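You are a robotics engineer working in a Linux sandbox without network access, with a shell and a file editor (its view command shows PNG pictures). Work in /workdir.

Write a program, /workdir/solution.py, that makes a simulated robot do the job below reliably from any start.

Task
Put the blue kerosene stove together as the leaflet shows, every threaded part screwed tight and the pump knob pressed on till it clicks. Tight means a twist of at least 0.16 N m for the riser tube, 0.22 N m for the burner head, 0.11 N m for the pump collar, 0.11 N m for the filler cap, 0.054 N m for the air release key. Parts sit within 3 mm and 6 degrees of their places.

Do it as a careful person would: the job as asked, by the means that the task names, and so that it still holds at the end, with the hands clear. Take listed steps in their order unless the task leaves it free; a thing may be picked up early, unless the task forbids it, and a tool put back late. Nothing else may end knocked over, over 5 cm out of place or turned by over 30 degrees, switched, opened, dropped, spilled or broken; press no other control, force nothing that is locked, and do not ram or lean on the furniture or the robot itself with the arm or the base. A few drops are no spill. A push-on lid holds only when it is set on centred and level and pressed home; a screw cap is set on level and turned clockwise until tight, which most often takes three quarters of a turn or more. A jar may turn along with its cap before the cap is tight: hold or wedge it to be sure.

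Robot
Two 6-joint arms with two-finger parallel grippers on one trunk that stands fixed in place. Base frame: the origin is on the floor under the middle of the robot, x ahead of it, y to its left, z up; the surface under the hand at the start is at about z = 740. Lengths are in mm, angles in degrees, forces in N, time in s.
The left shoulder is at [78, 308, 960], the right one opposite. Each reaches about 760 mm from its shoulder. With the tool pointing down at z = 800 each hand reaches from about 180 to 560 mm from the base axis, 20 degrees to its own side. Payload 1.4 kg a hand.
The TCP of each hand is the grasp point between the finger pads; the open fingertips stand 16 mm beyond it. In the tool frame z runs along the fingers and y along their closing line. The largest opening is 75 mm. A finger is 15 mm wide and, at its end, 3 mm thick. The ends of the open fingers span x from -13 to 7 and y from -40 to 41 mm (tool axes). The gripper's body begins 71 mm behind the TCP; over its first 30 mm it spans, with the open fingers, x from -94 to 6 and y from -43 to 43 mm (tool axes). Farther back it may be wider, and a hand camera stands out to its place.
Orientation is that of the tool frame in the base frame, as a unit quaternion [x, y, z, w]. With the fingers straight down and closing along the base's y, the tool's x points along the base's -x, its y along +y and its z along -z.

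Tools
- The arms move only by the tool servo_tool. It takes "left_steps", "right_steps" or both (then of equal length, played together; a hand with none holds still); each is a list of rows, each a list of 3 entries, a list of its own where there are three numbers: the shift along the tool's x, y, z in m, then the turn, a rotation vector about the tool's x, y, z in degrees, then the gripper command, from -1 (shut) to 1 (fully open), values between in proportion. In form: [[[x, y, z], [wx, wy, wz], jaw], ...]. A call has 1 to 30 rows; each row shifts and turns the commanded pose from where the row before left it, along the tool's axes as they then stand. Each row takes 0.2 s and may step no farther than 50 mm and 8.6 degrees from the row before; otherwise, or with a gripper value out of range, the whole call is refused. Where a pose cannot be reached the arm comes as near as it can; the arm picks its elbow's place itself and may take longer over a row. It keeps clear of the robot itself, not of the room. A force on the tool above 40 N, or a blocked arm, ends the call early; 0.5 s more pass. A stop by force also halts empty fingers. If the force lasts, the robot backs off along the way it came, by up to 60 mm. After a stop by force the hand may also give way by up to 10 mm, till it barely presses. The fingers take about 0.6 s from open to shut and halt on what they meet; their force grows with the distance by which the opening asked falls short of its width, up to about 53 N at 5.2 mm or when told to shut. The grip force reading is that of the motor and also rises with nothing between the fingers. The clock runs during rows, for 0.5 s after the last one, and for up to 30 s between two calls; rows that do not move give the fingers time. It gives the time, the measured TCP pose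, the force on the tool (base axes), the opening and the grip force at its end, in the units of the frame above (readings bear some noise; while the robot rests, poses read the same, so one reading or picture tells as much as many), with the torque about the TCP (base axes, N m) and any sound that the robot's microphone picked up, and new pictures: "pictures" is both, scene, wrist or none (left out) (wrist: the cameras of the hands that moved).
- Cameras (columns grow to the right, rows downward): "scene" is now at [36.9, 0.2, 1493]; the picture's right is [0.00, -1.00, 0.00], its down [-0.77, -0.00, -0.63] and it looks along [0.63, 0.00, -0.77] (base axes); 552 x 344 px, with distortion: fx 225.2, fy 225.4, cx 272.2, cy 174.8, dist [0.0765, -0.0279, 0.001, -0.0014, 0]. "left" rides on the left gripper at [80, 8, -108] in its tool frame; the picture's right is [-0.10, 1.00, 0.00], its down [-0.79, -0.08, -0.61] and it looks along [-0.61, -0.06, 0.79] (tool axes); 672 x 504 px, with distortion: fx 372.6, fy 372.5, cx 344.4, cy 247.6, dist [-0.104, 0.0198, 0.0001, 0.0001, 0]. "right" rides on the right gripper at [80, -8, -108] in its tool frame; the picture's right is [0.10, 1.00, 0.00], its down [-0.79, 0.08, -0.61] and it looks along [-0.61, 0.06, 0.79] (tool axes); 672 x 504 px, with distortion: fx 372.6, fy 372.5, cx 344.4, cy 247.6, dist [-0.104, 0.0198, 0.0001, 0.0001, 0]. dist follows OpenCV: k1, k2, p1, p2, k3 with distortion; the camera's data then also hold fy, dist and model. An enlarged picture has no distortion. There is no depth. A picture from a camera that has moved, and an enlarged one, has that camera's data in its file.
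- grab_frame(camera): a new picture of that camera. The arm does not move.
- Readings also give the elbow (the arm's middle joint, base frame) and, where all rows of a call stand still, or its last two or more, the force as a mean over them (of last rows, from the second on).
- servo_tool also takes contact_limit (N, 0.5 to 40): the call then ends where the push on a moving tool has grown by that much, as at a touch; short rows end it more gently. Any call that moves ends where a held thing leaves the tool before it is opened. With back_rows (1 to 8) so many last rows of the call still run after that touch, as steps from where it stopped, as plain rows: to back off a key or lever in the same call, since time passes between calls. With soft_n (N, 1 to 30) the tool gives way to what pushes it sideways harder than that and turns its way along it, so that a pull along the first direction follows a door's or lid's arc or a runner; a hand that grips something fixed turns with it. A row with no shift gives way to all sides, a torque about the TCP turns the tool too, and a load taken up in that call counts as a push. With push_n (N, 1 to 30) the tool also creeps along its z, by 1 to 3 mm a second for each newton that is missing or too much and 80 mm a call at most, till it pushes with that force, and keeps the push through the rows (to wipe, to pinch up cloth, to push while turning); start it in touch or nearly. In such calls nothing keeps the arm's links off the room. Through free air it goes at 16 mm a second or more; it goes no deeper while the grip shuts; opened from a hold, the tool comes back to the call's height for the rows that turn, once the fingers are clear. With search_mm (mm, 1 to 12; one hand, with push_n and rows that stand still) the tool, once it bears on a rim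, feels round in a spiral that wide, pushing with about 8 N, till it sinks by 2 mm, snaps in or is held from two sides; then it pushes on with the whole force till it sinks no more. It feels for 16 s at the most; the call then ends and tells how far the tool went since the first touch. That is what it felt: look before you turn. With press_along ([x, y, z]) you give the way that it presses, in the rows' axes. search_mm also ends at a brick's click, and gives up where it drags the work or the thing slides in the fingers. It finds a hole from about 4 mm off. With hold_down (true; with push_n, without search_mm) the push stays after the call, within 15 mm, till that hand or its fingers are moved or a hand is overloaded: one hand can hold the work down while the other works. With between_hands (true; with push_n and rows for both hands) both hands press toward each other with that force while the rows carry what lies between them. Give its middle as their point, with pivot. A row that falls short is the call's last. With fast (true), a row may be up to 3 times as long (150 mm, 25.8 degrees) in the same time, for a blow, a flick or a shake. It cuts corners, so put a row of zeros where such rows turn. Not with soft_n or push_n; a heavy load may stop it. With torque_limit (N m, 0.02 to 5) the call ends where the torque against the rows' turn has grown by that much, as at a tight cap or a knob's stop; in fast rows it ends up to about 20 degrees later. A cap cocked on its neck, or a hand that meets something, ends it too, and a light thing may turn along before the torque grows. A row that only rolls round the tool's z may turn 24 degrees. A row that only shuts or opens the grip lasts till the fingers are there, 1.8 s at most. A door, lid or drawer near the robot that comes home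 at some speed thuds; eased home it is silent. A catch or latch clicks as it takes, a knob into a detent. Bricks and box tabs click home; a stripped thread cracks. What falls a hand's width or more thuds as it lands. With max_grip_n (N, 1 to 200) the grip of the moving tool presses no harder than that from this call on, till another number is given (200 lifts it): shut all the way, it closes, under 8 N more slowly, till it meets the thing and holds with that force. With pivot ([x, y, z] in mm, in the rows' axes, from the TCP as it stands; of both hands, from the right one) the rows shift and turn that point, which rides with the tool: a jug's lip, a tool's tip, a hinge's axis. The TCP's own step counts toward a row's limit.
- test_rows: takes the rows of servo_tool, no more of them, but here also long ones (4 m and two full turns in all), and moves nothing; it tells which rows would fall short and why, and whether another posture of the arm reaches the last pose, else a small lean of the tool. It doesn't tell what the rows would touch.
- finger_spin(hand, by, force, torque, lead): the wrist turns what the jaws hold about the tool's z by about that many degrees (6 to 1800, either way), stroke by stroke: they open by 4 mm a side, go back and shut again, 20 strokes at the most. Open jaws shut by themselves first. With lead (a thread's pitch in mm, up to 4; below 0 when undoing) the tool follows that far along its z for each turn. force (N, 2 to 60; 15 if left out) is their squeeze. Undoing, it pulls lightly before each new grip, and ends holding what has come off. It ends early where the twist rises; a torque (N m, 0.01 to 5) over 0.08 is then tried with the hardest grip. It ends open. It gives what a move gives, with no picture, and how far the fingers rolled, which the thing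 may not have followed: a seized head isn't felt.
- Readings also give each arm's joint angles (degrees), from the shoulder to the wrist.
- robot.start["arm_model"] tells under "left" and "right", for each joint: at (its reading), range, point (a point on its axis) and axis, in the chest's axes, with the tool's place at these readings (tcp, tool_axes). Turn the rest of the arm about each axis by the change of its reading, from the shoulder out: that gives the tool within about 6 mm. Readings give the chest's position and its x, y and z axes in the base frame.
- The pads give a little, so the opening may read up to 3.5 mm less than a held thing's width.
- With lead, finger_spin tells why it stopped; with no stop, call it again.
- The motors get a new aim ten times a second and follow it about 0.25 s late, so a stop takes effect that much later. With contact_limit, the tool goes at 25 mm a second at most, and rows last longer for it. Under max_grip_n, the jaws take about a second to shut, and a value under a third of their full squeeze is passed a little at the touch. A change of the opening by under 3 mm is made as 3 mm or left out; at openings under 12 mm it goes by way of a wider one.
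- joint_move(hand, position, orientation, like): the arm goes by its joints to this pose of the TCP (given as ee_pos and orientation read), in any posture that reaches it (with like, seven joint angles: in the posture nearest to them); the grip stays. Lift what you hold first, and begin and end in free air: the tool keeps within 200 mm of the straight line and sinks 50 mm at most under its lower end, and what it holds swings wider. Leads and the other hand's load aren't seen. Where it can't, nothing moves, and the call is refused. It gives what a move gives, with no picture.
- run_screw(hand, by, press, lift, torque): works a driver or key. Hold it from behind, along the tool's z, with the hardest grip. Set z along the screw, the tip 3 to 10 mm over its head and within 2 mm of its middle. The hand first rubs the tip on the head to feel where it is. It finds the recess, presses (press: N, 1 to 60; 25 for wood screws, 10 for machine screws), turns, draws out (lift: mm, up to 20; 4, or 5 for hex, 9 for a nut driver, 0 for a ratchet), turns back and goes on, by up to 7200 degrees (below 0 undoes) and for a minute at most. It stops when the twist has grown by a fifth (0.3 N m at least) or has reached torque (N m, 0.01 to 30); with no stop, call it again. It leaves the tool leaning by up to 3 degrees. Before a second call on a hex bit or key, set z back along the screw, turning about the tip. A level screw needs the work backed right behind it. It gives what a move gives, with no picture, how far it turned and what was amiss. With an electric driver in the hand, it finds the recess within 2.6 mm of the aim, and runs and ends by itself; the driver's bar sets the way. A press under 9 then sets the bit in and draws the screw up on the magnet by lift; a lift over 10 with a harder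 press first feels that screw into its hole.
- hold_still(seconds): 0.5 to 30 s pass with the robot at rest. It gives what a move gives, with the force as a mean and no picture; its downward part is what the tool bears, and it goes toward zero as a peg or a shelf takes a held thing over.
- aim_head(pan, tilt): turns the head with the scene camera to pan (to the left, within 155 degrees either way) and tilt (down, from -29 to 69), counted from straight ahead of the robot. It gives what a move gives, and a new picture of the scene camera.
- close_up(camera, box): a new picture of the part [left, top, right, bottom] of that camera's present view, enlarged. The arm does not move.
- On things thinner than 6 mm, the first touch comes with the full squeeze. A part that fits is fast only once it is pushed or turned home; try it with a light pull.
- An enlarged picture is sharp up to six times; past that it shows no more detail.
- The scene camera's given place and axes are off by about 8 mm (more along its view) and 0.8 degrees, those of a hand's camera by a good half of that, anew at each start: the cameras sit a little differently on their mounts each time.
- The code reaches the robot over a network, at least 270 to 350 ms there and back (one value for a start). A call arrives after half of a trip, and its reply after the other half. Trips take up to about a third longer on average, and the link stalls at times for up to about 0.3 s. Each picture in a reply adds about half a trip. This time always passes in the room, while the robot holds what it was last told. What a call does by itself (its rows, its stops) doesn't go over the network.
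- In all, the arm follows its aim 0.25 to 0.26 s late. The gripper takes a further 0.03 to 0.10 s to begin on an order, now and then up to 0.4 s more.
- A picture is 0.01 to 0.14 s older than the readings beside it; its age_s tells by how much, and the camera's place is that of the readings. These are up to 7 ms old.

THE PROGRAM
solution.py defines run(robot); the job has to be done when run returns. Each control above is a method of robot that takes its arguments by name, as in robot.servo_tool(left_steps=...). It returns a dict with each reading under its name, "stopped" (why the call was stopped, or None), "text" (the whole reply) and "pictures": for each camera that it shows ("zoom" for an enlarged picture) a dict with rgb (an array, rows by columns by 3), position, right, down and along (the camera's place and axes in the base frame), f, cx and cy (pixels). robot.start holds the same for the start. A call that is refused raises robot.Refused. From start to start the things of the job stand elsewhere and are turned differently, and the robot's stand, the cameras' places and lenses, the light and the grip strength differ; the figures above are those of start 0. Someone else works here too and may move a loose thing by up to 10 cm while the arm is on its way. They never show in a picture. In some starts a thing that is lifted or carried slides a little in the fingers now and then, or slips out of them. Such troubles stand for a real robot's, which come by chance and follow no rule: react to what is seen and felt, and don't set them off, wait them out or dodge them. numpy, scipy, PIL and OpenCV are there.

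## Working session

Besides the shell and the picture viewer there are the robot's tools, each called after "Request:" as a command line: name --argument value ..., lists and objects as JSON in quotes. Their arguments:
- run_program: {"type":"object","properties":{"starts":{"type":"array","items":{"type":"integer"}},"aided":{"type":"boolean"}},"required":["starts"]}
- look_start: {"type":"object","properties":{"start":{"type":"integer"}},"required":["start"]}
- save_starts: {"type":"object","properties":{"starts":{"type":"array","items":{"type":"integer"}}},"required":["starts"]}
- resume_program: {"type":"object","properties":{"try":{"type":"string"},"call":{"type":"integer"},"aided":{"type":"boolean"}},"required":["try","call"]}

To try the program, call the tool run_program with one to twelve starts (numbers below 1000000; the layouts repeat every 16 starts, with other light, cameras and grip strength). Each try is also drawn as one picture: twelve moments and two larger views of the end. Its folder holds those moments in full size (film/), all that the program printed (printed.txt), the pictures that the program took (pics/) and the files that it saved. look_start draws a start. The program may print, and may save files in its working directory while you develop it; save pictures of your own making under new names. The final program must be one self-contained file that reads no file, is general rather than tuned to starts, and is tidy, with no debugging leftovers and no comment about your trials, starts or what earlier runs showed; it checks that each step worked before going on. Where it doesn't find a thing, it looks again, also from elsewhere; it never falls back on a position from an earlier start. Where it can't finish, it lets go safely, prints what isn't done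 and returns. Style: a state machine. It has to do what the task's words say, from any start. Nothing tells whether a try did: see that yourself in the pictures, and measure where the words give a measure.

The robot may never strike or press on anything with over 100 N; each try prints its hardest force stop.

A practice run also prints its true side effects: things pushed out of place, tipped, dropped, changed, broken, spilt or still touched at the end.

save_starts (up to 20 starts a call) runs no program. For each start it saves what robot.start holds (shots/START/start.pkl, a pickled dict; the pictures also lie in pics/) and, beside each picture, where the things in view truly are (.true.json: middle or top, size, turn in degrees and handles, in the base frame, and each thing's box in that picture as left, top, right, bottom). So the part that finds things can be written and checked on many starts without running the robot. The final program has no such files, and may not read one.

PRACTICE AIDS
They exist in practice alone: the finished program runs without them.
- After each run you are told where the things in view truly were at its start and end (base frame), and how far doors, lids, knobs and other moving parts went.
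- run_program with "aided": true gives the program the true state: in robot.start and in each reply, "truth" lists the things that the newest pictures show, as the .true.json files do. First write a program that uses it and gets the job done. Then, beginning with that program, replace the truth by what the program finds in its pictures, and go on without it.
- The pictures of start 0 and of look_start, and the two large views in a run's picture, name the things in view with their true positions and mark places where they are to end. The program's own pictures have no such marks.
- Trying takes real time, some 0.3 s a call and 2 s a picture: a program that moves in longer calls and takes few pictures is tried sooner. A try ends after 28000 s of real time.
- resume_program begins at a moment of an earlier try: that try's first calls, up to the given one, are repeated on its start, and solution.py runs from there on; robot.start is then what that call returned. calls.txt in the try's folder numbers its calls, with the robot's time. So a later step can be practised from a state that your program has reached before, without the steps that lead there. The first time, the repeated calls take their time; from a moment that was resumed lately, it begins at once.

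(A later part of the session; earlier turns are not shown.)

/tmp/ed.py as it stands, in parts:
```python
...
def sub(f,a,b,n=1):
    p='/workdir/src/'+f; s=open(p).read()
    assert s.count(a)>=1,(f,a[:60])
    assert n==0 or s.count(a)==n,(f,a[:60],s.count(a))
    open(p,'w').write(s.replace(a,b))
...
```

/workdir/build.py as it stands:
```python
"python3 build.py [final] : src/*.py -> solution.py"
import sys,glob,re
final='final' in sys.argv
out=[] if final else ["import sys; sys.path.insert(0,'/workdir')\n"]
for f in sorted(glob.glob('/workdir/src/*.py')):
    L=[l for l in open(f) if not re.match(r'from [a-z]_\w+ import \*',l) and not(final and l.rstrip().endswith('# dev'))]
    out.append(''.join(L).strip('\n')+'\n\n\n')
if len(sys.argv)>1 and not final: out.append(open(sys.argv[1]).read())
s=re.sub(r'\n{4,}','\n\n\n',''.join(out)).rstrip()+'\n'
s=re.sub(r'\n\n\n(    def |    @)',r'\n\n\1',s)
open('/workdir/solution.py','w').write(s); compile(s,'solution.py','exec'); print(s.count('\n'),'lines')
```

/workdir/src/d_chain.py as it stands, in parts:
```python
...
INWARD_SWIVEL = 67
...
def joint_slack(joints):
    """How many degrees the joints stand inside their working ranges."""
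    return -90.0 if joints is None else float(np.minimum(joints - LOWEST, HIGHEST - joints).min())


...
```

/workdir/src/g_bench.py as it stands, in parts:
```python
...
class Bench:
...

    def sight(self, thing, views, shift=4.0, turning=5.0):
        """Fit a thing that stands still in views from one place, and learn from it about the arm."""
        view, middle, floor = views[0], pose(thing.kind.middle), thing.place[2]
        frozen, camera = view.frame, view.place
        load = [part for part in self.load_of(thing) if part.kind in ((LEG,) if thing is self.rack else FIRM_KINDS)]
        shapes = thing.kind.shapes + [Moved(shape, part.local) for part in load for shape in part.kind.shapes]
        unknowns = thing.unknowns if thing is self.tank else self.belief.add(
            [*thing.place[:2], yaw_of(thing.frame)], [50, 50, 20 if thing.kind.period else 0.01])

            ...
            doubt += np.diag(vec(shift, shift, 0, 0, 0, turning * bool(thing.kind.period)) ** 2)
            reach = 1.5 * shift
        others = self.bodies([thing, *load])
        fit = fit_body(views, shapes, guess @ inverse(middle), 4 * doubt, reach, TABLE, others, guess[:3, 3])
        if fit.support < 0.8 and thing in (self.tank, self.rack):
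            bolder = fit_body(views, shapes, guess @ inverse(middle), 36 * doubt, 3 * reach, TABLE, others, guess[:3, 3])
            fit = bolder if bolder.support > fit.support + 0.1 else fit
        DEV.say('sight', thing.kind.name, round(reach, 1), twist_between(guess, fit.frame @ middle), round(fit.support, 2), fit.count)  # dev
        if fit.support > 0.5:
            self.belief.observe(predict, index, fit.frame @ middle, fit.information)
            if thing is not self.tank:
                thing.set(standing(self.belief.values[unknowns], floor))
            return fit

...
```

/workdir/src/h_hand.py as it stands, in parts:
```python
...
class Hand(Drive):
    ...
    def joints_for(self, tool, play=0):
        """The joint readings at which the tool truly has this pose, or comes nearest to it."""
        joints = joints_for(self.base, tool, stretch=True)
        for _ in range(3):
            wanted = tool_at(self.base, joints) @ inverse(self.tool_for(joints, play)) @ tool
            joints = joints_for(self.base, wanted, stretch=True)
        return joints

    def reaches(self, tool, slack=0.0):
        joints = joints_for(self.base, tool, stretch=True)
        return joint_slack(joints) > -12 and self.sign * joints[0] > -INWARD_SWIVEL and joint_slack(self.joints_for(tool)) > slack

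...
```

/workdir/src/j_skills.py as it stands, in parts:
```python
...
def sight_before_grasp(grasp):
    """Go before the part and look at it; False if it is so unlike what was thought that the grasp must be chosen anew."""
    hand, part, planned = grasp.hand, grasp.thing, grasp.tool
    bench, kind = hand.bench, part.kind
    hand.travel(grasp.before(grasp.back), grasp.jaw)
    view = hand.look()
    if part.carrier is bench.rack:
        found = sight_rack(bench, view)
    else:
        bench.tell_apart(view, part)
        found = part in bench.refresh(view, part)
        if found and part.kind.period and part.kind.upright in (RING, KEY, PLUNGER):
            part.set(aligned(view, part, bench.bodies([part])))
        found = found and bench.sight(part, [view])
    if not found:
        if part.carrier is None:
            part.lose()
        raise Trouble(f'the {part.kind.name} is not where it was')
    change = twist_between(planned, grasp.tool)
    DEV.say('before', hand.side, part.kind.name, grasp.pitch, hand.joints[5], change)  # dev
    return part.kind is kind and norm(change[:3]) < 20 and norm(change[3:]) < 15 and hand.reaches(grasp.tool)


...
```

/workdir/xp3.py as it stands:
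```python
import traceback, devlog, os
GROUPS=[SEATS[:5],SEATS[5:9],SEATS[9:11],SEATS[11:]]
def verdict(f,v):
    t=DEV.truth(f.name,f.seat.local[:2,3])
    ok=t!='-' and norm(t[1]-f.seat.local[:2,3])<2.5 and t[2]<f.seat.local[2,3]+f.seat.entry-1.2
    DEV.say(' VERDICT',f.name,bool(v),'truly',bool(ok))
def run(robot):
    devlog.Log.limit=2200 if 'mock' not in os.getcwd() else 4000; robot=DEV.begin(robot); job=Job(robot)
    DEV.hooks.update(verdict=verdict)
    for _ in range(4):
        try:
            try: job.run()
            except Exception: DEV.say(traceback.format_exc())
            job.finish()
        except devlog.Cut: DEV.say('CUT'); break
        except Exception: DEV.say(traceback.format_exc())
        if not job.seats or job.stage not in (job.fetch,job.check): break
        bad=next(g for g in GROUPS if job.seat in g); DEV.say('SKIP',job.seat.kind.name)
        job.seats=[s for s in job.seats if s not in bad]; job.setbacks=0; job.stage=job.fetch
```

```bash
cd /workdir && cat ed.py | head -30 && python3 - <<'E'
from ed import *
sub('g_bench.py','def sight(self, thing, views, shift=4.0, turning=5.0):','def sight(self, thing, views, shift=4.0, turning=5.0, least=0.5):')
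sub('g_bench.py','        if fit.support > 0.5:\n            self.belief.observe','        if fit.support > least:\n            self.belief.observe')
sub('j_skills.py',"found = found and bench.sight(part, [view])","found = bench.sight(part, [view], least=0.5 if found else 0.85)")
sub('h_hand.py',"""        return joint_slack(joints) > -12 and self.sign * joints[0] > -INWARD_SWIVEL and joint_slack(self.joints_for(tool)) > slack""",
"""        near = joint_slack(joints) > -12 and self.sign * joints[0] > -INWARD_SWIVEL
        return near and joint_slack(self.joints_for(tool)) > slack""")
E
sed -i 's/Log.limit=2200/Log.limit=3000/' xp3.py; python3 unused.py; sed -n 150,326p src/b_vision.py
```

```text
import re,sys
def sub(f,a,b,n=1):
    p='/workdir/src/'+f; s=open(p).read()
    assert s.count(a)>=1,(f,a[:60])
    assert n==0 or s.count(a)==n,(f,a[:60],s.count(a))
    open(p,'w').write(s.replace(a,b))
def cut(f,start,end,new=''):
    "replace from start up to (not including) end"
    p='/workdir/src/'+f; s=open(p).read(); i=s.index(start); j=s.index(end,i+1) if end else len(s)
    open(p,'w').write(s[:i]+new+s[j:])
unused limit 2901
local unused edges eye
attr never read limit
attr never read trust
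long 12 252 47
    """A convex shape with flat faces between two rings of corners, anticlockwise seen from the top."""

    def __init__(self, bottom, top, material, uprights=True):
        self.bottom, self.top = np.array(bottom, float), np.array(top, float)
        self.material, self.uprights = material, uprights
        sides = unit(np.cross(np.roll(self.top, -1, 0) - self.top, self.top - self.bottom))
        axis = unit(np.cross(self.top, np.roll(self.top, -1, 0)).sum(0))
        self.normals = np.vstack([sides, axis, -axis])
        self.offsets = np.r_[(sides * self.top).sum(1), self.top[0] @ axis, -self.bottom[0] @ axis]
        self.corners = np.vstack([self.bottom, self.top])
        self.middle = self.corners.mean(0)
        self.reach = np.linalg.norm(self.corners - self.middle, axis=1).max()

    def edges(self, eye, step):
        lines = [(ring[i - 1], ring[i]) for ring in (self.bottom, self.top) for i in range(len(ring))]
        lines += list(zip(self.bottom, self.top)) if self.uprights else []
        points, tangents = [], []
        for start, end in lines:
            along = spread(norm(end - start), step)
            points.append(start + along[:, None] * (end - start))
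            tangents.append(np.tile(unit(end - start), (len(along), 1)))
        return np.concatenate(points), np.concatenate(tangents)

    def depth(self, eye, rays):
        closing = rays @ self.normals.T
        t = (self.offsets - self.normals @ eye) / closing
        enter, leave = np.where(closing < 0, t, 0).max(1), np.where(closing >= 0, t, np.inf).min(1)
        return np.where(enter < leave, enter, np.inf)


class Moved:
    """A shape in another pose."""

    def __init__(self, shape, frame):
        self.shape, self.frame, self.back = shape, frame, inverse(frame)
        self.material, self.middle, self.reach = shape.material, apply(frame, shape.middle), shape.reach
        self.corners = apply(frame, shape.corners)

    def edges(self, eye, step):
        points, tangents = self.shape.edges(apply(self.back, eye), step)
        return apply(self.frame, points), tangents @ self.back[:3, :3]

    def depth(self, eye, rays):
        return self.shape.depth(apply(self.back, eye), rays @ self.frame[:3, :3])


def rectangle(x, y, z):
    return [(x[0], y[0], z), (x[1], y[0], z), (x[1], y[1], z), (x[0], y[1], z)]


def prism(outline, low, high, material, frame=np.eye(4), uprights=True):
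    rings = (apply(frame, [(x, y, z) for x, y, *_ in outline]) for z in (low, high))
    return Loft(*rings, material, uprights)


def block(x, y, z, material, frame=np.eye(4)):
    return prism(rectangle(x, y, 0), z[0], z[1], material, frame)


def cast(scene, eye, rays, table):
    """Depth and material of what the rays meet first; scene is a list of (shapes, frame)."""
    with np.errstate(all='ignore'):
        depth = np.where(rays[:, 2] < 0, (table - eye[2]) / rays[:, 2], np.inf)
        material = np.where(np.isfinite(depth), WOOD, NOTHING)
        for shapes, frame in scene:
            local_eye, local_rays = apply(inverse(frame), eye), rays @ frame[:3, :3]
            for shape in shapes:
                gap = shape.middle - local_eye
                near = np.flatnonzero(gap @ gap - (local_rays @ gap) ** 2 <= shape.reach ** 2)
                if len(near):
                    found = shape.depth(local_eye, local_rays[near])
                    closer = found < depth[near]
                    depth[near[closer]], material[near[closer]] = found[closer], shape.material
    return depth, material


class Edges:
    """The visible edge points of a body in one view, with how strongly the picture shows an edge beside each."""

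    def __init__(self, view, shapes, frame, others, table, span, spacing=5.0):
        self.view = view
        eye = apply(inverse(frame), view.eye)
        parts = [s.edges(eye, max(spacing * norm(s.middle - eye) / view.focal[0], 0.3)) for s in shapes]
        local, tangents = (np.concatenate(column) for column in zip(*parts))
        points, tangents = apply(frame, local), tangents @ frame[:3, :3].T
        pixels = view.project(points)
        index = np.flatnonzero(view.holds(pixels, 3) & ((points - view.eye) @ view.frame[:3, 2] > 20))
        scene = [(shapes, frame)] + others
        sight = points[index] - view.eye
        depth, _ = cast(scene, view.eye, unit(sight), table - 0.5)
        self.index = index = index[depth > np.linalg.norm(sight, axis=1) - 0.5]
        self.local, self.pixels = local[index], pixels[index]
        along = unit(view.project(points[index] + 0.2 * tangents[index]) - self.pixels)
        self.normals = np.c_[-along[:, 1], along[:, 0]]
        self.offsets = np.arange(-span, span + 0.01, 0.5 if span <= 8 else 1.0)
        self.strength = np.zeros((len(index), len(self.offsets)))
        self.outline = np.zeros(len(index), bool)
        if len(index):
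            before, after = (cast(scene, view.eye, view.rays(self.pixels + side * self.normals), table)[1]
                             for side in (-1.5, 1.5))
            self.measure(along, before, after)

    def measure(self, along, before, after):
        line = self.pixels[:, None] + self.offsets[:, None] * self.normals[:, None]
        colours = sum(sample(self.view.smooth, line + shift * along[:, None]) for shift in (-1.5, 0, 1.5)) / 3
        step = self.offsets[1] - self.offsets[0]
        light = np.linalg.norm(colours, axis=2).mean(1, keepdims=True) + 25
        change = np.linalg.norm(np.gradient(colours, step, axis=1), axis=2) / light
        expected = np.nan_to_num(TONES[after] - TONES[before])
        contrast = expected ** 2 @ TONE_WEIGHTS
        self.outline = contrast > 0.02
        share = (np.gradient(tones_of(colours), step, axis=1) * (expected * TONE_WEIGHTS)[:, None]).sum(2)
        share = np.maximum(share, 0) / np.maximum(contrast, 0.02)[:, None]
        directed = np.maximum(np.cbrt(change * share ** 2) * 0.7, 0.35 * change)
        self.strength = np.where(self.outline[:, None], directed, 0.5 * change)
        self.strength *= self.view.holds(line, 1)

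    def shift(self, frame):
        """How far the points of the body at frame have moved across their edges, in pixels."""
        return ((self.view.project(apply(frame, self.local)) - self.pixels) * self.normals).sum(1)

    def targets(self, shift, blur):
        """Where each edge lies in the picture, looking about blur pixels around shift, and the trust in it."""
        window = np.exp(-0.5 * ((self.offsets - shift[:, None]) / blur) ** 2)
        peak = (self.strength * window).argmax(1)
        near = np.exp(-0.5 * ((self.offsets - self.offsets[peak, None]) / 1.5) ** 2) * self.strength ** 3 + 1e-15
        target = (near * self.offsets).sum(1) / near.sum(1)
        height = self.strength[np.arange(len(peak)), peak]
        return target, height ** 2 / (height ** 2 + 0.04 ** 2) * np.exp(-0.5 * ((target - shift) / blur) ** 2)


class Fit:
    """Result of fitting a body: its frame, and how well each freedom is known.

    Support is the share of its outline that the pictures show, clarity the mean trust in all its edges;
    evidence grows with each edge that shows and falls with each that does not.
    """

    def __init__(self, frame, information, trust, outline):
        self.frame, self.information = frame, information
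        self.support = (trust[outline] > 0.25).sum() / max(outline.sum(), 1)
        self.clarity, self.evidence = trust.sum() / max(len(trust), 1), (trust - 0.4).sum()
        self.count, self.trust, self.outline = outline.sum(), trust, outline  # dev


def fit_body(views, shapes, frame, doubt, reach, table, others=(), centre=None):
    """Move a body till its edges lie on those in the views.

    doubt holds the spread of the six freedoms about the first guess, reach is how far off it may be (mm).
    """
    first = frame
    centre = frame[:3, 3] if centre is None else centre
    prior = np.diag(1 / np.maximum(np.array(doubt, float), 1e-3) ** 2) if np.ndim(doubt) == 1 else np.linalg.inv(doubt)
    scales = [view.focal[0] / norm(centre - view.eye) for view in views]
    steps = [nudged(np.eye(4), 0.01 * axis, centre) for axis in np.eye(6)]
    while True:
        last = reach * max(scales) < 5
        blurs = [max(reach * scale * 0.6, 2.0) for scale in scales]
        sets = [Edges(view, shapes, frame, [*view.gripper, *others], table, min(2.2 * blur + 1, 70), 5 if last else 7)
                for view, blur in zip(views, blurs)]
        for narrowing in (1.0, 0.85, 0.7, 0.6, 0.6):
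            information, pull, trusts = np.zeros((6, 6)), np.zeros(6), [np.zeros(0)]
            for edges, blur in zip(sets, blurs):
                if not len(edges.pixels):
                    continue
                shift = edges.shift(frame)
                target, trust = edges.targets(shift, blur * narrowing)
                slopes = np.array([edges.shift(step @ frame) - shift for step in steps]).T / 0.01
                weight = trust * np.where(edges.outline, 1.0, 0.4) / (blur * narrowing) ** 2
                information += slopes.T @ (slopes * weight[:, None])
                pull += slopes.T @ (weight * (target - shift))
                trusts.append(trust)
            gone = twist_between(pose(centre), frame @ inverse(first) @ pose(centre))
            frame = nudged(frame, np.linalg.solve(information + prior, pull - prior @ gone), centre)
        if last:
            return Fit(frame, information, np.concatenate(trusts), np.concatenate([edges.outline for edges in sets]))
        reach *= 0.4
```

```bash
cd /workdir && cat src/i_plans.py
```

```text
from h_hand import *


# ---------------------------------------------------------------------------
# Choosing grasps, free spots and the tank's way
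# ---------------------------------------------------------------------------

PITCHES = (0, 10, 20, 28, 35, 42, 47, 51)
TURNING_PITCHES = range(-36, 49, 12)
HOVER, EASY_REACH, FAR_REACH = 18.0, 455.0, 560.0
NO_POSTS = np.zeros((0, 4))


class Grasp:
    """A way to hold a thing: local is the tool's pose in the thing's frame, grip the upright part's in the tool's."""

    def __init__(self, hand, thing, hold, width, pitch, room=26):
        self.hand, self.thing, self.width, self.pitch = hand, thing, width, pitch
        self.local, self.rest = hold @ pose(rotation=tool_axes(0, pitch)) @ pose(-PINCH), thing.kind.rest
        self.grip = inverse(self.local) @ self.rest
        self.carrier, self.origin = thing.carrier, thing.local
        self.jaw = min(width + room, OPEN)
        self.back = 38.0 if thing.kind is LEG else max(50.0, thing.kind.height - hold[2, 3] + 32)

    @property
    def tool(self):
        return self.thing.frame @ self.local

    def before(self, distance):
        return self.tool @ pose(-distance * UP)

    @property
    def lifted(self):
        return shifted(self.tool, (37 if self.carrier.kind is RACK else 42) * UP) if self.carrier else self.before(self.back)


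def grasps(hand, thing, pitches=PITCHES, without=None):
    """The ways in which the hand can take the thing from where it rests, the most natural first.

    A leg shows best, and swings least, when it is held across its arm.
    """
    posts, found = hand.bench.posts([thing, without]), []
    posts = posts[posts[:, 2] > thing.place[2] + 0.5]
    for (hold, width), pitch in product(thing.kind.holds, pitches):
        for room in (26, 12):
            grasp = Grasp(hand, thing, hold, width, pitch, room)
            stops = (grasp.tool, grasp.before(grasp.back / 2), grasp.before(grasp.back), grasp.lifted)
            if not all(hand.reaches(tool, 1) for tool in stops):
                break
            gap = min(hand.gap(tool, hand.outline(grasp.jaw), posts) for tool in stops)
            if gap > 3:
                cost = abs(pitch) + 0.15 * abs(hand.joints_for(grasp.tool)[5]) + 3 * (max(14 - gap, 0) + 26 - room)
                cost += 20 * sum(norm(twist_between(miss, grasp.tool)) < 35 for miss in thing.misses)
                found.append((cost + 60 * (thing.kind is LEG and width < 10), grasp))
                break
    return [grasp for _, grasp in sorted(found, key=lambda pair: pair[0])]


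def nearest_first(hands, point):
    return sorted(hands, key=lambda hand: norm(point - hand.base))


class Seat:
    """A part's place in the tank's frame.

    The part meets its mate entry above there and is free of everything at clear; from drop it falls home by itself.
    It goes in best when tipped by tip, set down short by run_up with the force landing, and shoved with about push.
    A peg goes into its mate, others go over theirs.
    A threaded part takes about turns degrees, with a squeeze at which the fingers slip once it is tight.
    """

    def __init__(self, kind, local, entry, tip, run_up, peg=False, turns=0, squeeze=0.0, clear=0.0, drop=4.5,
                 landing=2.5, push=2.5):
        self.kind, self.local, self.entry, self.tip, self.run_up, self.peg = kind, local, entry, tip, run_up, peg
        self.turns, self.squeeze, self.threaded = turns, squeeze, turns > 0
        self.clear, self.drop, self.landing, self.push = max(clear, entry), drop, landing, push
        self.yaws = (0,) if kind is LEG else range(0, 360, 90 if kind is RING else 15)
        self.pitches = (0,) if self.threaded else PITCHES if kind in (LEG, RING, PLUNGER) else PITCHES[:2]


def placings(hand, frame, yaws, grip, width, heights, without, slack=1):
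    """Poses of a held part at frame, turned by one of yaws, that the hand can bring it to from heights above."""
    posts, outline, found = hand.bench.posts(without), hand.outline(width + 10), []
    for yaw in yaws:
        goal = frame @ flat_pose((0, 0, 0), yaw)
        tools = [shifted(goal, height * UP) @ inverse(grip) for height in heights]
        if all(hand.reaches(tool, slack) for tool in tools):
            gap = hand.gap(tools[0], outline, posts)
            if gap > -1:
                found.append((goal, hand.joints_for(tools[0])[5], gap))
    return found


def stroke_range(options, room):
    """Of the placings of a threaded part that leave this much room, the longest run of neighbouring rolls."""
    runs = []
    for option in sorted((option for option in options if option[2] > room), key=lambda option: option[1]):
        if not runs or option[1] - runs[-1][-1][1] > 24:
            runs.append([])
        runs[-1].append(option)
    return max(runs, key=len, default=[])


def seatings(hand, part, seat, grip, width, slack=1):
    """Poses in which the hand can bring a part to its seat with slack degrees left in its joints, the best first."""
    frame = hand.bench.tank.frame @ seat.local
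    options = placings(hand, frame, seat.yaws, grip, width, (0 if seat.threaded else 4, seat.entry - 3), [part], slack)
    across = np.cross(UP, toward(heading(hand.base - frame[:3, 3])))

    def hovers(goal):
        tools = [nudged(goal, np.r_[0, 0, seat.clear + HOVER, tip * across]) @ inverse(grip) for tip in (0, seat.tip)]
        return any(hand.reaches(tool, slack) for tool in tools)
    if seat.threaded:
        run = [goal for goal, _, _ in stroke_range(options, 3 + min(slack, 1))]
        return run if len(run) > max(part.kind.period, 75) / 15 and hovers(run[len(run) // 2]) else []
    options.sort(key=lambda option: 0.1 * abs(option[1]) - min(option[2], 12))
    return [goal for goal, _, gap in options if hovers(goal) and (gap > 4 + min(slack, 2) or seat.kind is not LEG)]


def is_firm(grasp):
    """The key can be carried by the ends of its wing, but not turned so."""
    return grasp.thing.kind is not KEY or grasp.width < 10


def is_handy(hand, part, without=None):
    """Whether the part stands upright where the hand can take it firmly from straight above."""
    return not part.kind.angle and any(map(is_firm, grasps(hand, part, (0,), without)))


def grasp_for_seat(hands, part, seat, slacks=(4, 1)):
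    """A grasp in which a hand can take an upright part straight to its seat, or None."""
    for hand in nearest_first(hands, part.place) if part.kind is seat.kind else ():
        ways, useless = list(filter(is_firm, grasps(hand, part, seat.pitches))), set()
        for slack, grasp in product(slacks, ways):
            sort = (slack, grasp.pitch, round(yaw_of(grasp.local)) if part.kind is LEG else 0)
            if sort not in useless and seatings(hand, part, seat, grasp.grip, grasp.width, slack):
                return grasp
            useless.add(sort)


def free_spots(taker, part, keep_off=NO_POSTS, reach=EASY_REACH):
    """Places on the table where the taker could pick the part up, the best first."""
    posts, found = np.vstack([taker.bench.posts([part]), keep_off]), []
    size = part.kind.reach if part.kind.angle else part.kind.radius
    right, left = taker.bench.sides
    for x, y in product(range(245, 600, 15), range(-600, 600, 15)):
        spot = vec(x, y, TABLE)
        distance = norm((spot - taker.base)[:2])
        on_table = x - size > 225 and right + 50 < y - size and y + size < left - 50
        if on_table and 250 < distance < reach and gap_between(np.r_[spot, 0][None], TRUNK) > 150:
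            gap = gap_between(np.r_[spot, size][None], posts)
            if gap > 30:
                found.append((0.1 * norm(spot - part.place) - min(gap, 75) + 0.5 * max(distance - EASY_REACH, 0), spot))
    return [spot for _, spot in sorted(found, key=lambda pair: pair[0])]


def landings(grasp, spot, attitude):
    """The poses in which the part can be set down at a spot, in this attitude but at any yaw; the best first.

    A part that lies is best laid across the arm's way, where the hand can lean toward either of its ends.
    """
    hand, outward = grasp.hand, unit((spot - grasp.hand.base) * (1, 1, 0))
    options = placings(hand, pose(spot), range(0, 360, 20), grasp.grip @ inverse(attitude), grasp.width + 10, (0, 40),
                       [grasp.thing])
    axis = attitude[:3, 2] / max(norm(attitude[:2, 2]), 0.25)
    options.sort(key=lambda option: abs(option[1]) + 300 * (outward @ option[0][:3, :3] @ axis) ** 2)
    return [goal @ attitude for goal, _, gap in options if gap > 6]


def turnings(hand, part, without=None):
    """The grasps of a toppled part, each with an attitude from which it falls into a more upright way of resting."""
    kind, options = part.kind, []
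    halfway = [way.angle for way in kind.upright.ways if 0 < way.angle < kind.angle]
    steady = 17 if halfway and kind.angle > 120 else max(17, kind.angle - 73)
    for grasp in grasps(hand, part, TURNING_PITCHES, without) if kind.angle and kind.upright not in LONG_KINDS else ():
        for pitch in range(-48, 61, 6):
            attitude = kind.upright.grounded(tool_axes(0, pitch) @ grasp.grip[:3, :3])
            tool = shifted(attitude, TABLE * UP) @ inverse(grasp.grip)
            lean = lean_of(attitude)
            costs = [lean] * (lean < steady) + [angle + abs(lean - angle) for angle in halfway if abs(lean - angle) < 10]
            if costs and hand.gap(tool, hand.outline(OPEN), NO_POSTS) > 7:
                options.append((min(costs) + 0.1 * (abs(grasp.pitch) + abs(pitch)), grasp, attitude))
    return options


def turning_plan(hands, part, keep_off):
    """A grasp and a pose on the table that bring a toppled part nearer to standing upright, or None."""
    options = sorted((option for hand in hands for option in turnings(hand, part)), key=lambda option: option[0])
    spots = {hand: free_spots(hand, part, keep_off)[:40:5] for hand in hands if options}
    for _, grasp, attitude in options[:12]:
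        for spot in spots[grasp.hand]:
            for goal in landings(grasp, spot, attitude)[:1]:
                return grasp, goal


def relays(hands, part, spots):
    """Grasps, each with a pose on the table, that bring the part as it rests to one of the spots."""
    for hand, pitch in product(nearest_first(hands, part.place), PITCHES):
        within = [spot for spot in spots if 240 + 3 * pitch < norm((spot - hand.base)[:2]) < 465 + 4.2 * pitch]
        for spot, grasp in product(within[:24:3], grasps(hand, part, (pitch,))[:2] if within else ()):
            for goal in landings(grasp, spot, grasp.rest)[:2 if part.kind.angle else 1]:
                yield grasp, goal


def relay_plan(hands, part, taker, keep_off):
    """A relay after which the taker can pick the part up from above or turn it over; failing that, a step on the way."""
    tried = []
    for grasp, goal in islice(relays(hands, part, free_spots(taker, part, keep_off)), 16 if part.kind.angle else None):
        landed = Thing(part.kind, goal @ inverse(part.kind.rest))
        if turnings(taker, landed, part) if part.kind.angle else is_handy(taker, landed, part):
            return grasp, goal
        tried.append((grasp, goal))
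    if tried and part.kind.angle:
        return tried[0]
    for grasp, goal in relays(hands, part, [] if grasps(taker, part) else free_spots(taker, part, keep_off, FAR_REACH)):
        if grasps(taker, Thing(part.kind, goal @ inverse(part.kind.rest)), without=part):
            return grasp, goal


def swing(grasp, pitch):
    """The grips that a long part, taken where it lay, goes through as the hand swings round it to this pitch."""
    angle = pitch - heading(-grasp.grip[[2, 0], 2])
    turned = nudged(grasp.grip, vec(0, 0, 0, 0, angle, 0), PINCH)
    slide = PINCH - apply(turned, grasp.thing.kind.upright.holds[-1][0][:3, 3])
    return [nudged(grasp.grip, part * np.r_[slide, 0, angle, 0], PINCH) for part in np.linspace(0, 1, int(abs(angle) / 5) + 2)]


def raising_plan(hands, part, seat):
    """For a long part that lies: a grasp, a pose to stand it in, and the swing to a grip fit for its seat; or None."""
    for hand in nearest_first(hands, part.place) if part.kind.angle and seat.kind in LONG_KINDS else ():
        spots = free_spots(hand, Thing(seat.kind, part.frame))[:120:6]
        by_head = [grasp for grasp in grasps(hand, part, TURNING_PITCHES) if apply(inverse(grasp.grip), PINCH)[2] > 80]
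        for grasp, pitch in product(by_head, PITCHES):
            grips = swing(grasp, pitch)
            for spot in spots if seatings(hand, part, seat, grips[-1], grasp.width) else ():
                for goal in landings(grasp, spot, np.eye(4)):
                    if all(hand.reaches(goal @ inverse(grip), 2) for grip in grips):
                        return grasp, goal, grips


def rake_plan(hand, part):
    """Tool poses for a stroke of the shut fingers that draws a far part nearer, from behind it or on its top; or None."""
    outward, depth = unit((part.place - hand.base) * (1, 1, 0)), min(10, part.kind.height - 4)
    posts, outline = hand.bench.posts([part]), hand.outline(0)
    for beyond, pitch, roll in product(np.arange(part.kind.radius + 12, -5, -2), (40, 50, 56, 62, 66, 69), (0, 90, -90)):
        tip = part.place + beyond * outward + (part.kind.height - depth) * UP
        hook = pose(tip, tool_axes(heading(outward), pitch, roll)) @ pose(-15.5 * UP)
        stroke = [shifted(hook, -back * outward + height * UP) for back, height in ((0, depth + 20), (0, 0), (45, 0), (90, 0))]
        if all(hand.reaches(tool) and hand.gap(tool, outline, posts) > -4 for tool in stroke):
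            return stroke


WORK_PLACES = [(322, 40, -90), (324, 28, -90), (324, 50, -90), (326, 38, -98), (332, 16, -96), (347, 18, -80)]
BASE_POSTS = TANK.posts[:4]


def drawback(place, hand, seat):
    """What speaks against a work place: that the hand could not bring a leg to this seat there, or only just."""
    bench, tank, cost = hand.bench, hand.bench.tank, 8 * WORK_PLACES.index(place)
    bench.tank = Thing(TANK, standing(place))
    for slack, penalty in ((5, 100), (1, 200)):
        cost += penalty * (not any(grasp_for_seat([hand], part, seat, [slack]) for part in bench.load_of(bench.rack)))
    bench.tank = tank
    return cost


class Haul:
    """A way for the tank to a work place, bowed to the side by bow."""

    def __init__(self, start, place, bow):
        self.start, self.place, self.bow = start @ pose(TANK.middle), place, bow
        self.twist = twist_between(self.start, standing(place) @ pose(TANK.middle))
        self.length = norm(self.twist[:3]) + abs(bow) + 2 * abs(self.twist[5])
        self.frames = [self.at(part) for part in np.linspace(0, 1, 9)]
        self.swept = np.vstack([np.c_[apply(frame, BASE_POSTS[:, :3]), BASE_POSTS[:, 3]] for frame in self.frames])
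        self.grips, self.righting = {}, {}

    def at(self, part):
        aside = vec(0, self.bow * math.sin(math.pi * part), 0)
        return shifted(nudged(self.start, self.twist * part), aside) @ pose(-TANK.middle)

    def gap_to(self, thing):
        return gap_between(np.c_[self.swept[:, :2], np.full(len(self.swept), TABLE), self.swept[:, 3]], thing.posts)

    def choose_grip(self, hand, holds, pitches, posts, righting):
        """The most upright grip that the hand can keep all the way; righting, it ends upright."""
        outline = hand.outline(45)
        for pitch in pitches:
            for hold in holds:
                local = hold @ pose(rotation=tool_axes(0, pitch)) @ pose(-PINCH)
                self.grips[hand], self.righting[hand] = local, pitch * righting
                tools = [self.tool(hand, local, part) for part in np.linspace(0, 1, 9)]
                tools.append(tools[0] @ pose(-45 * UP))
                if all(hand.reaches(tool, 2) and hand.gap(tool, outline, posts) > 16 for tool in tools):
                    return True
        return False

    def tool(self, hand, grip, part):
        return self.at(part) @ grip @ nudged(np.eye(4), vec(0, 0, 0, 0, part * self.righting[hand], 0), PINCH)


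def haul_plan(bench, left, right, drawbacks):
    """The way to a work place that disturbs the least, with the loose parts that stand in it, or None."""
    posts = np.vstack([TRUNK] + [thing.posts for thing in (bench.rack, *bench.load_of(bench.rack))])
    options = []
    for place, cost in drawbacks.items():
        for bow in (0, 18, 36, -18, -36, -70, -105):
            haul = Haul(bench.tank.frame, place, bow)
            room = haul.gap_to(bench.rack)
            in_way = [part for part in bench.loose if haul.gap_to(part) < 20]
            if room > 12:
                options.append((cost + 30 * len(in_way) + 0.1 * abs(bow) + 3 * max(32 - room, 0), haul, in_way))
    natural = heading(apply(bench.tank.frame, BARREL) - right.base) - yaw_of(bench.tank.frame)
    barrel = [flat_pose(BARREL - 7 * UP, natural + yaw) for yaw in (0, -15, 15)]
    socket = [SOCKETS[1] @ flat_pose(-12 * UP, 270)]
    for _, haul, in_way in sorted(options, key=lambda option: option[0]):
        if (haul.choose_grip(left, socket, (0, 15, 25, 35, 45, 55), posts, True)
                and haul.choose_grip(right, barrel, (35, 45, 55), posts, False)):
            return haul, in_way
```

```bash
cd /workdir && cat unused.py; python3 build.py xp3.py && OMP_NUM_THREADS=1 timeout 560 python3 mock.py 4 2>&1 | tail -8
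```

```text
import ast,re,collections
s=open('solution.py').read(); t=ast.parse(s)
words=collections.Counter(re.findall(r'[A-Za-z_]\w*',re.sub(r'""".*?"""','',s,flags=re.S)))
for n in ast.walk(t):
    names=[]
    if isinstance(n,(ast.FunctionDef,ast.ClassDef)): names=[n.name]
    elif isinstance(n,ast.Name) and isinstance(n.ctx,ast.Store): names=[n.id]
    elif isinstance(n,ast.Attribute) and isinstance(n.ctx,ast.Store): names=[n.attr]
    elif isinstance(n,ast.alias): names=[n.asname or n.name]
    for x in names:
        if words[x]<2 and not x.startswith('_'): print('unused',x,getattr(n,'lineno',''))
for f in ast.walk(t):
    if isinstance(f,ast.FunctionDef):
        st={n.id for n in ast.walk(f) if isinstance(n,ast.Name) and isinstance(n.ctx,ast.Store)}|{a.arg for a in f.args.args}
        ld={n.id for n in ast.walk(f) if isinstance(n,ast.Name) and isinstance(n.ctx,ast.Load)}
        for x in st-ld-{'_','self'}: print('local unused',f.name,x)
at=collections.Counter((n.attr,type(n.ctx).__name__) for n in ast.walk(t) if isinstance(n,ast.Attribute))
for (a,c) in at:
    if c=='Store' and (a,'Load') not in at: print('attr never read',a)
print('long',[(i+1,len(l)) for i,l in enumerate(s.split('\n')) if len(l)>130].__len__(), max(map(len,s.split('\n'))), sum(len(l)>120 for l in s.split('\n')))
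2934 lines
The stove is put together.
4 sim 1139 pics 110 cpu 94 MB 873
```

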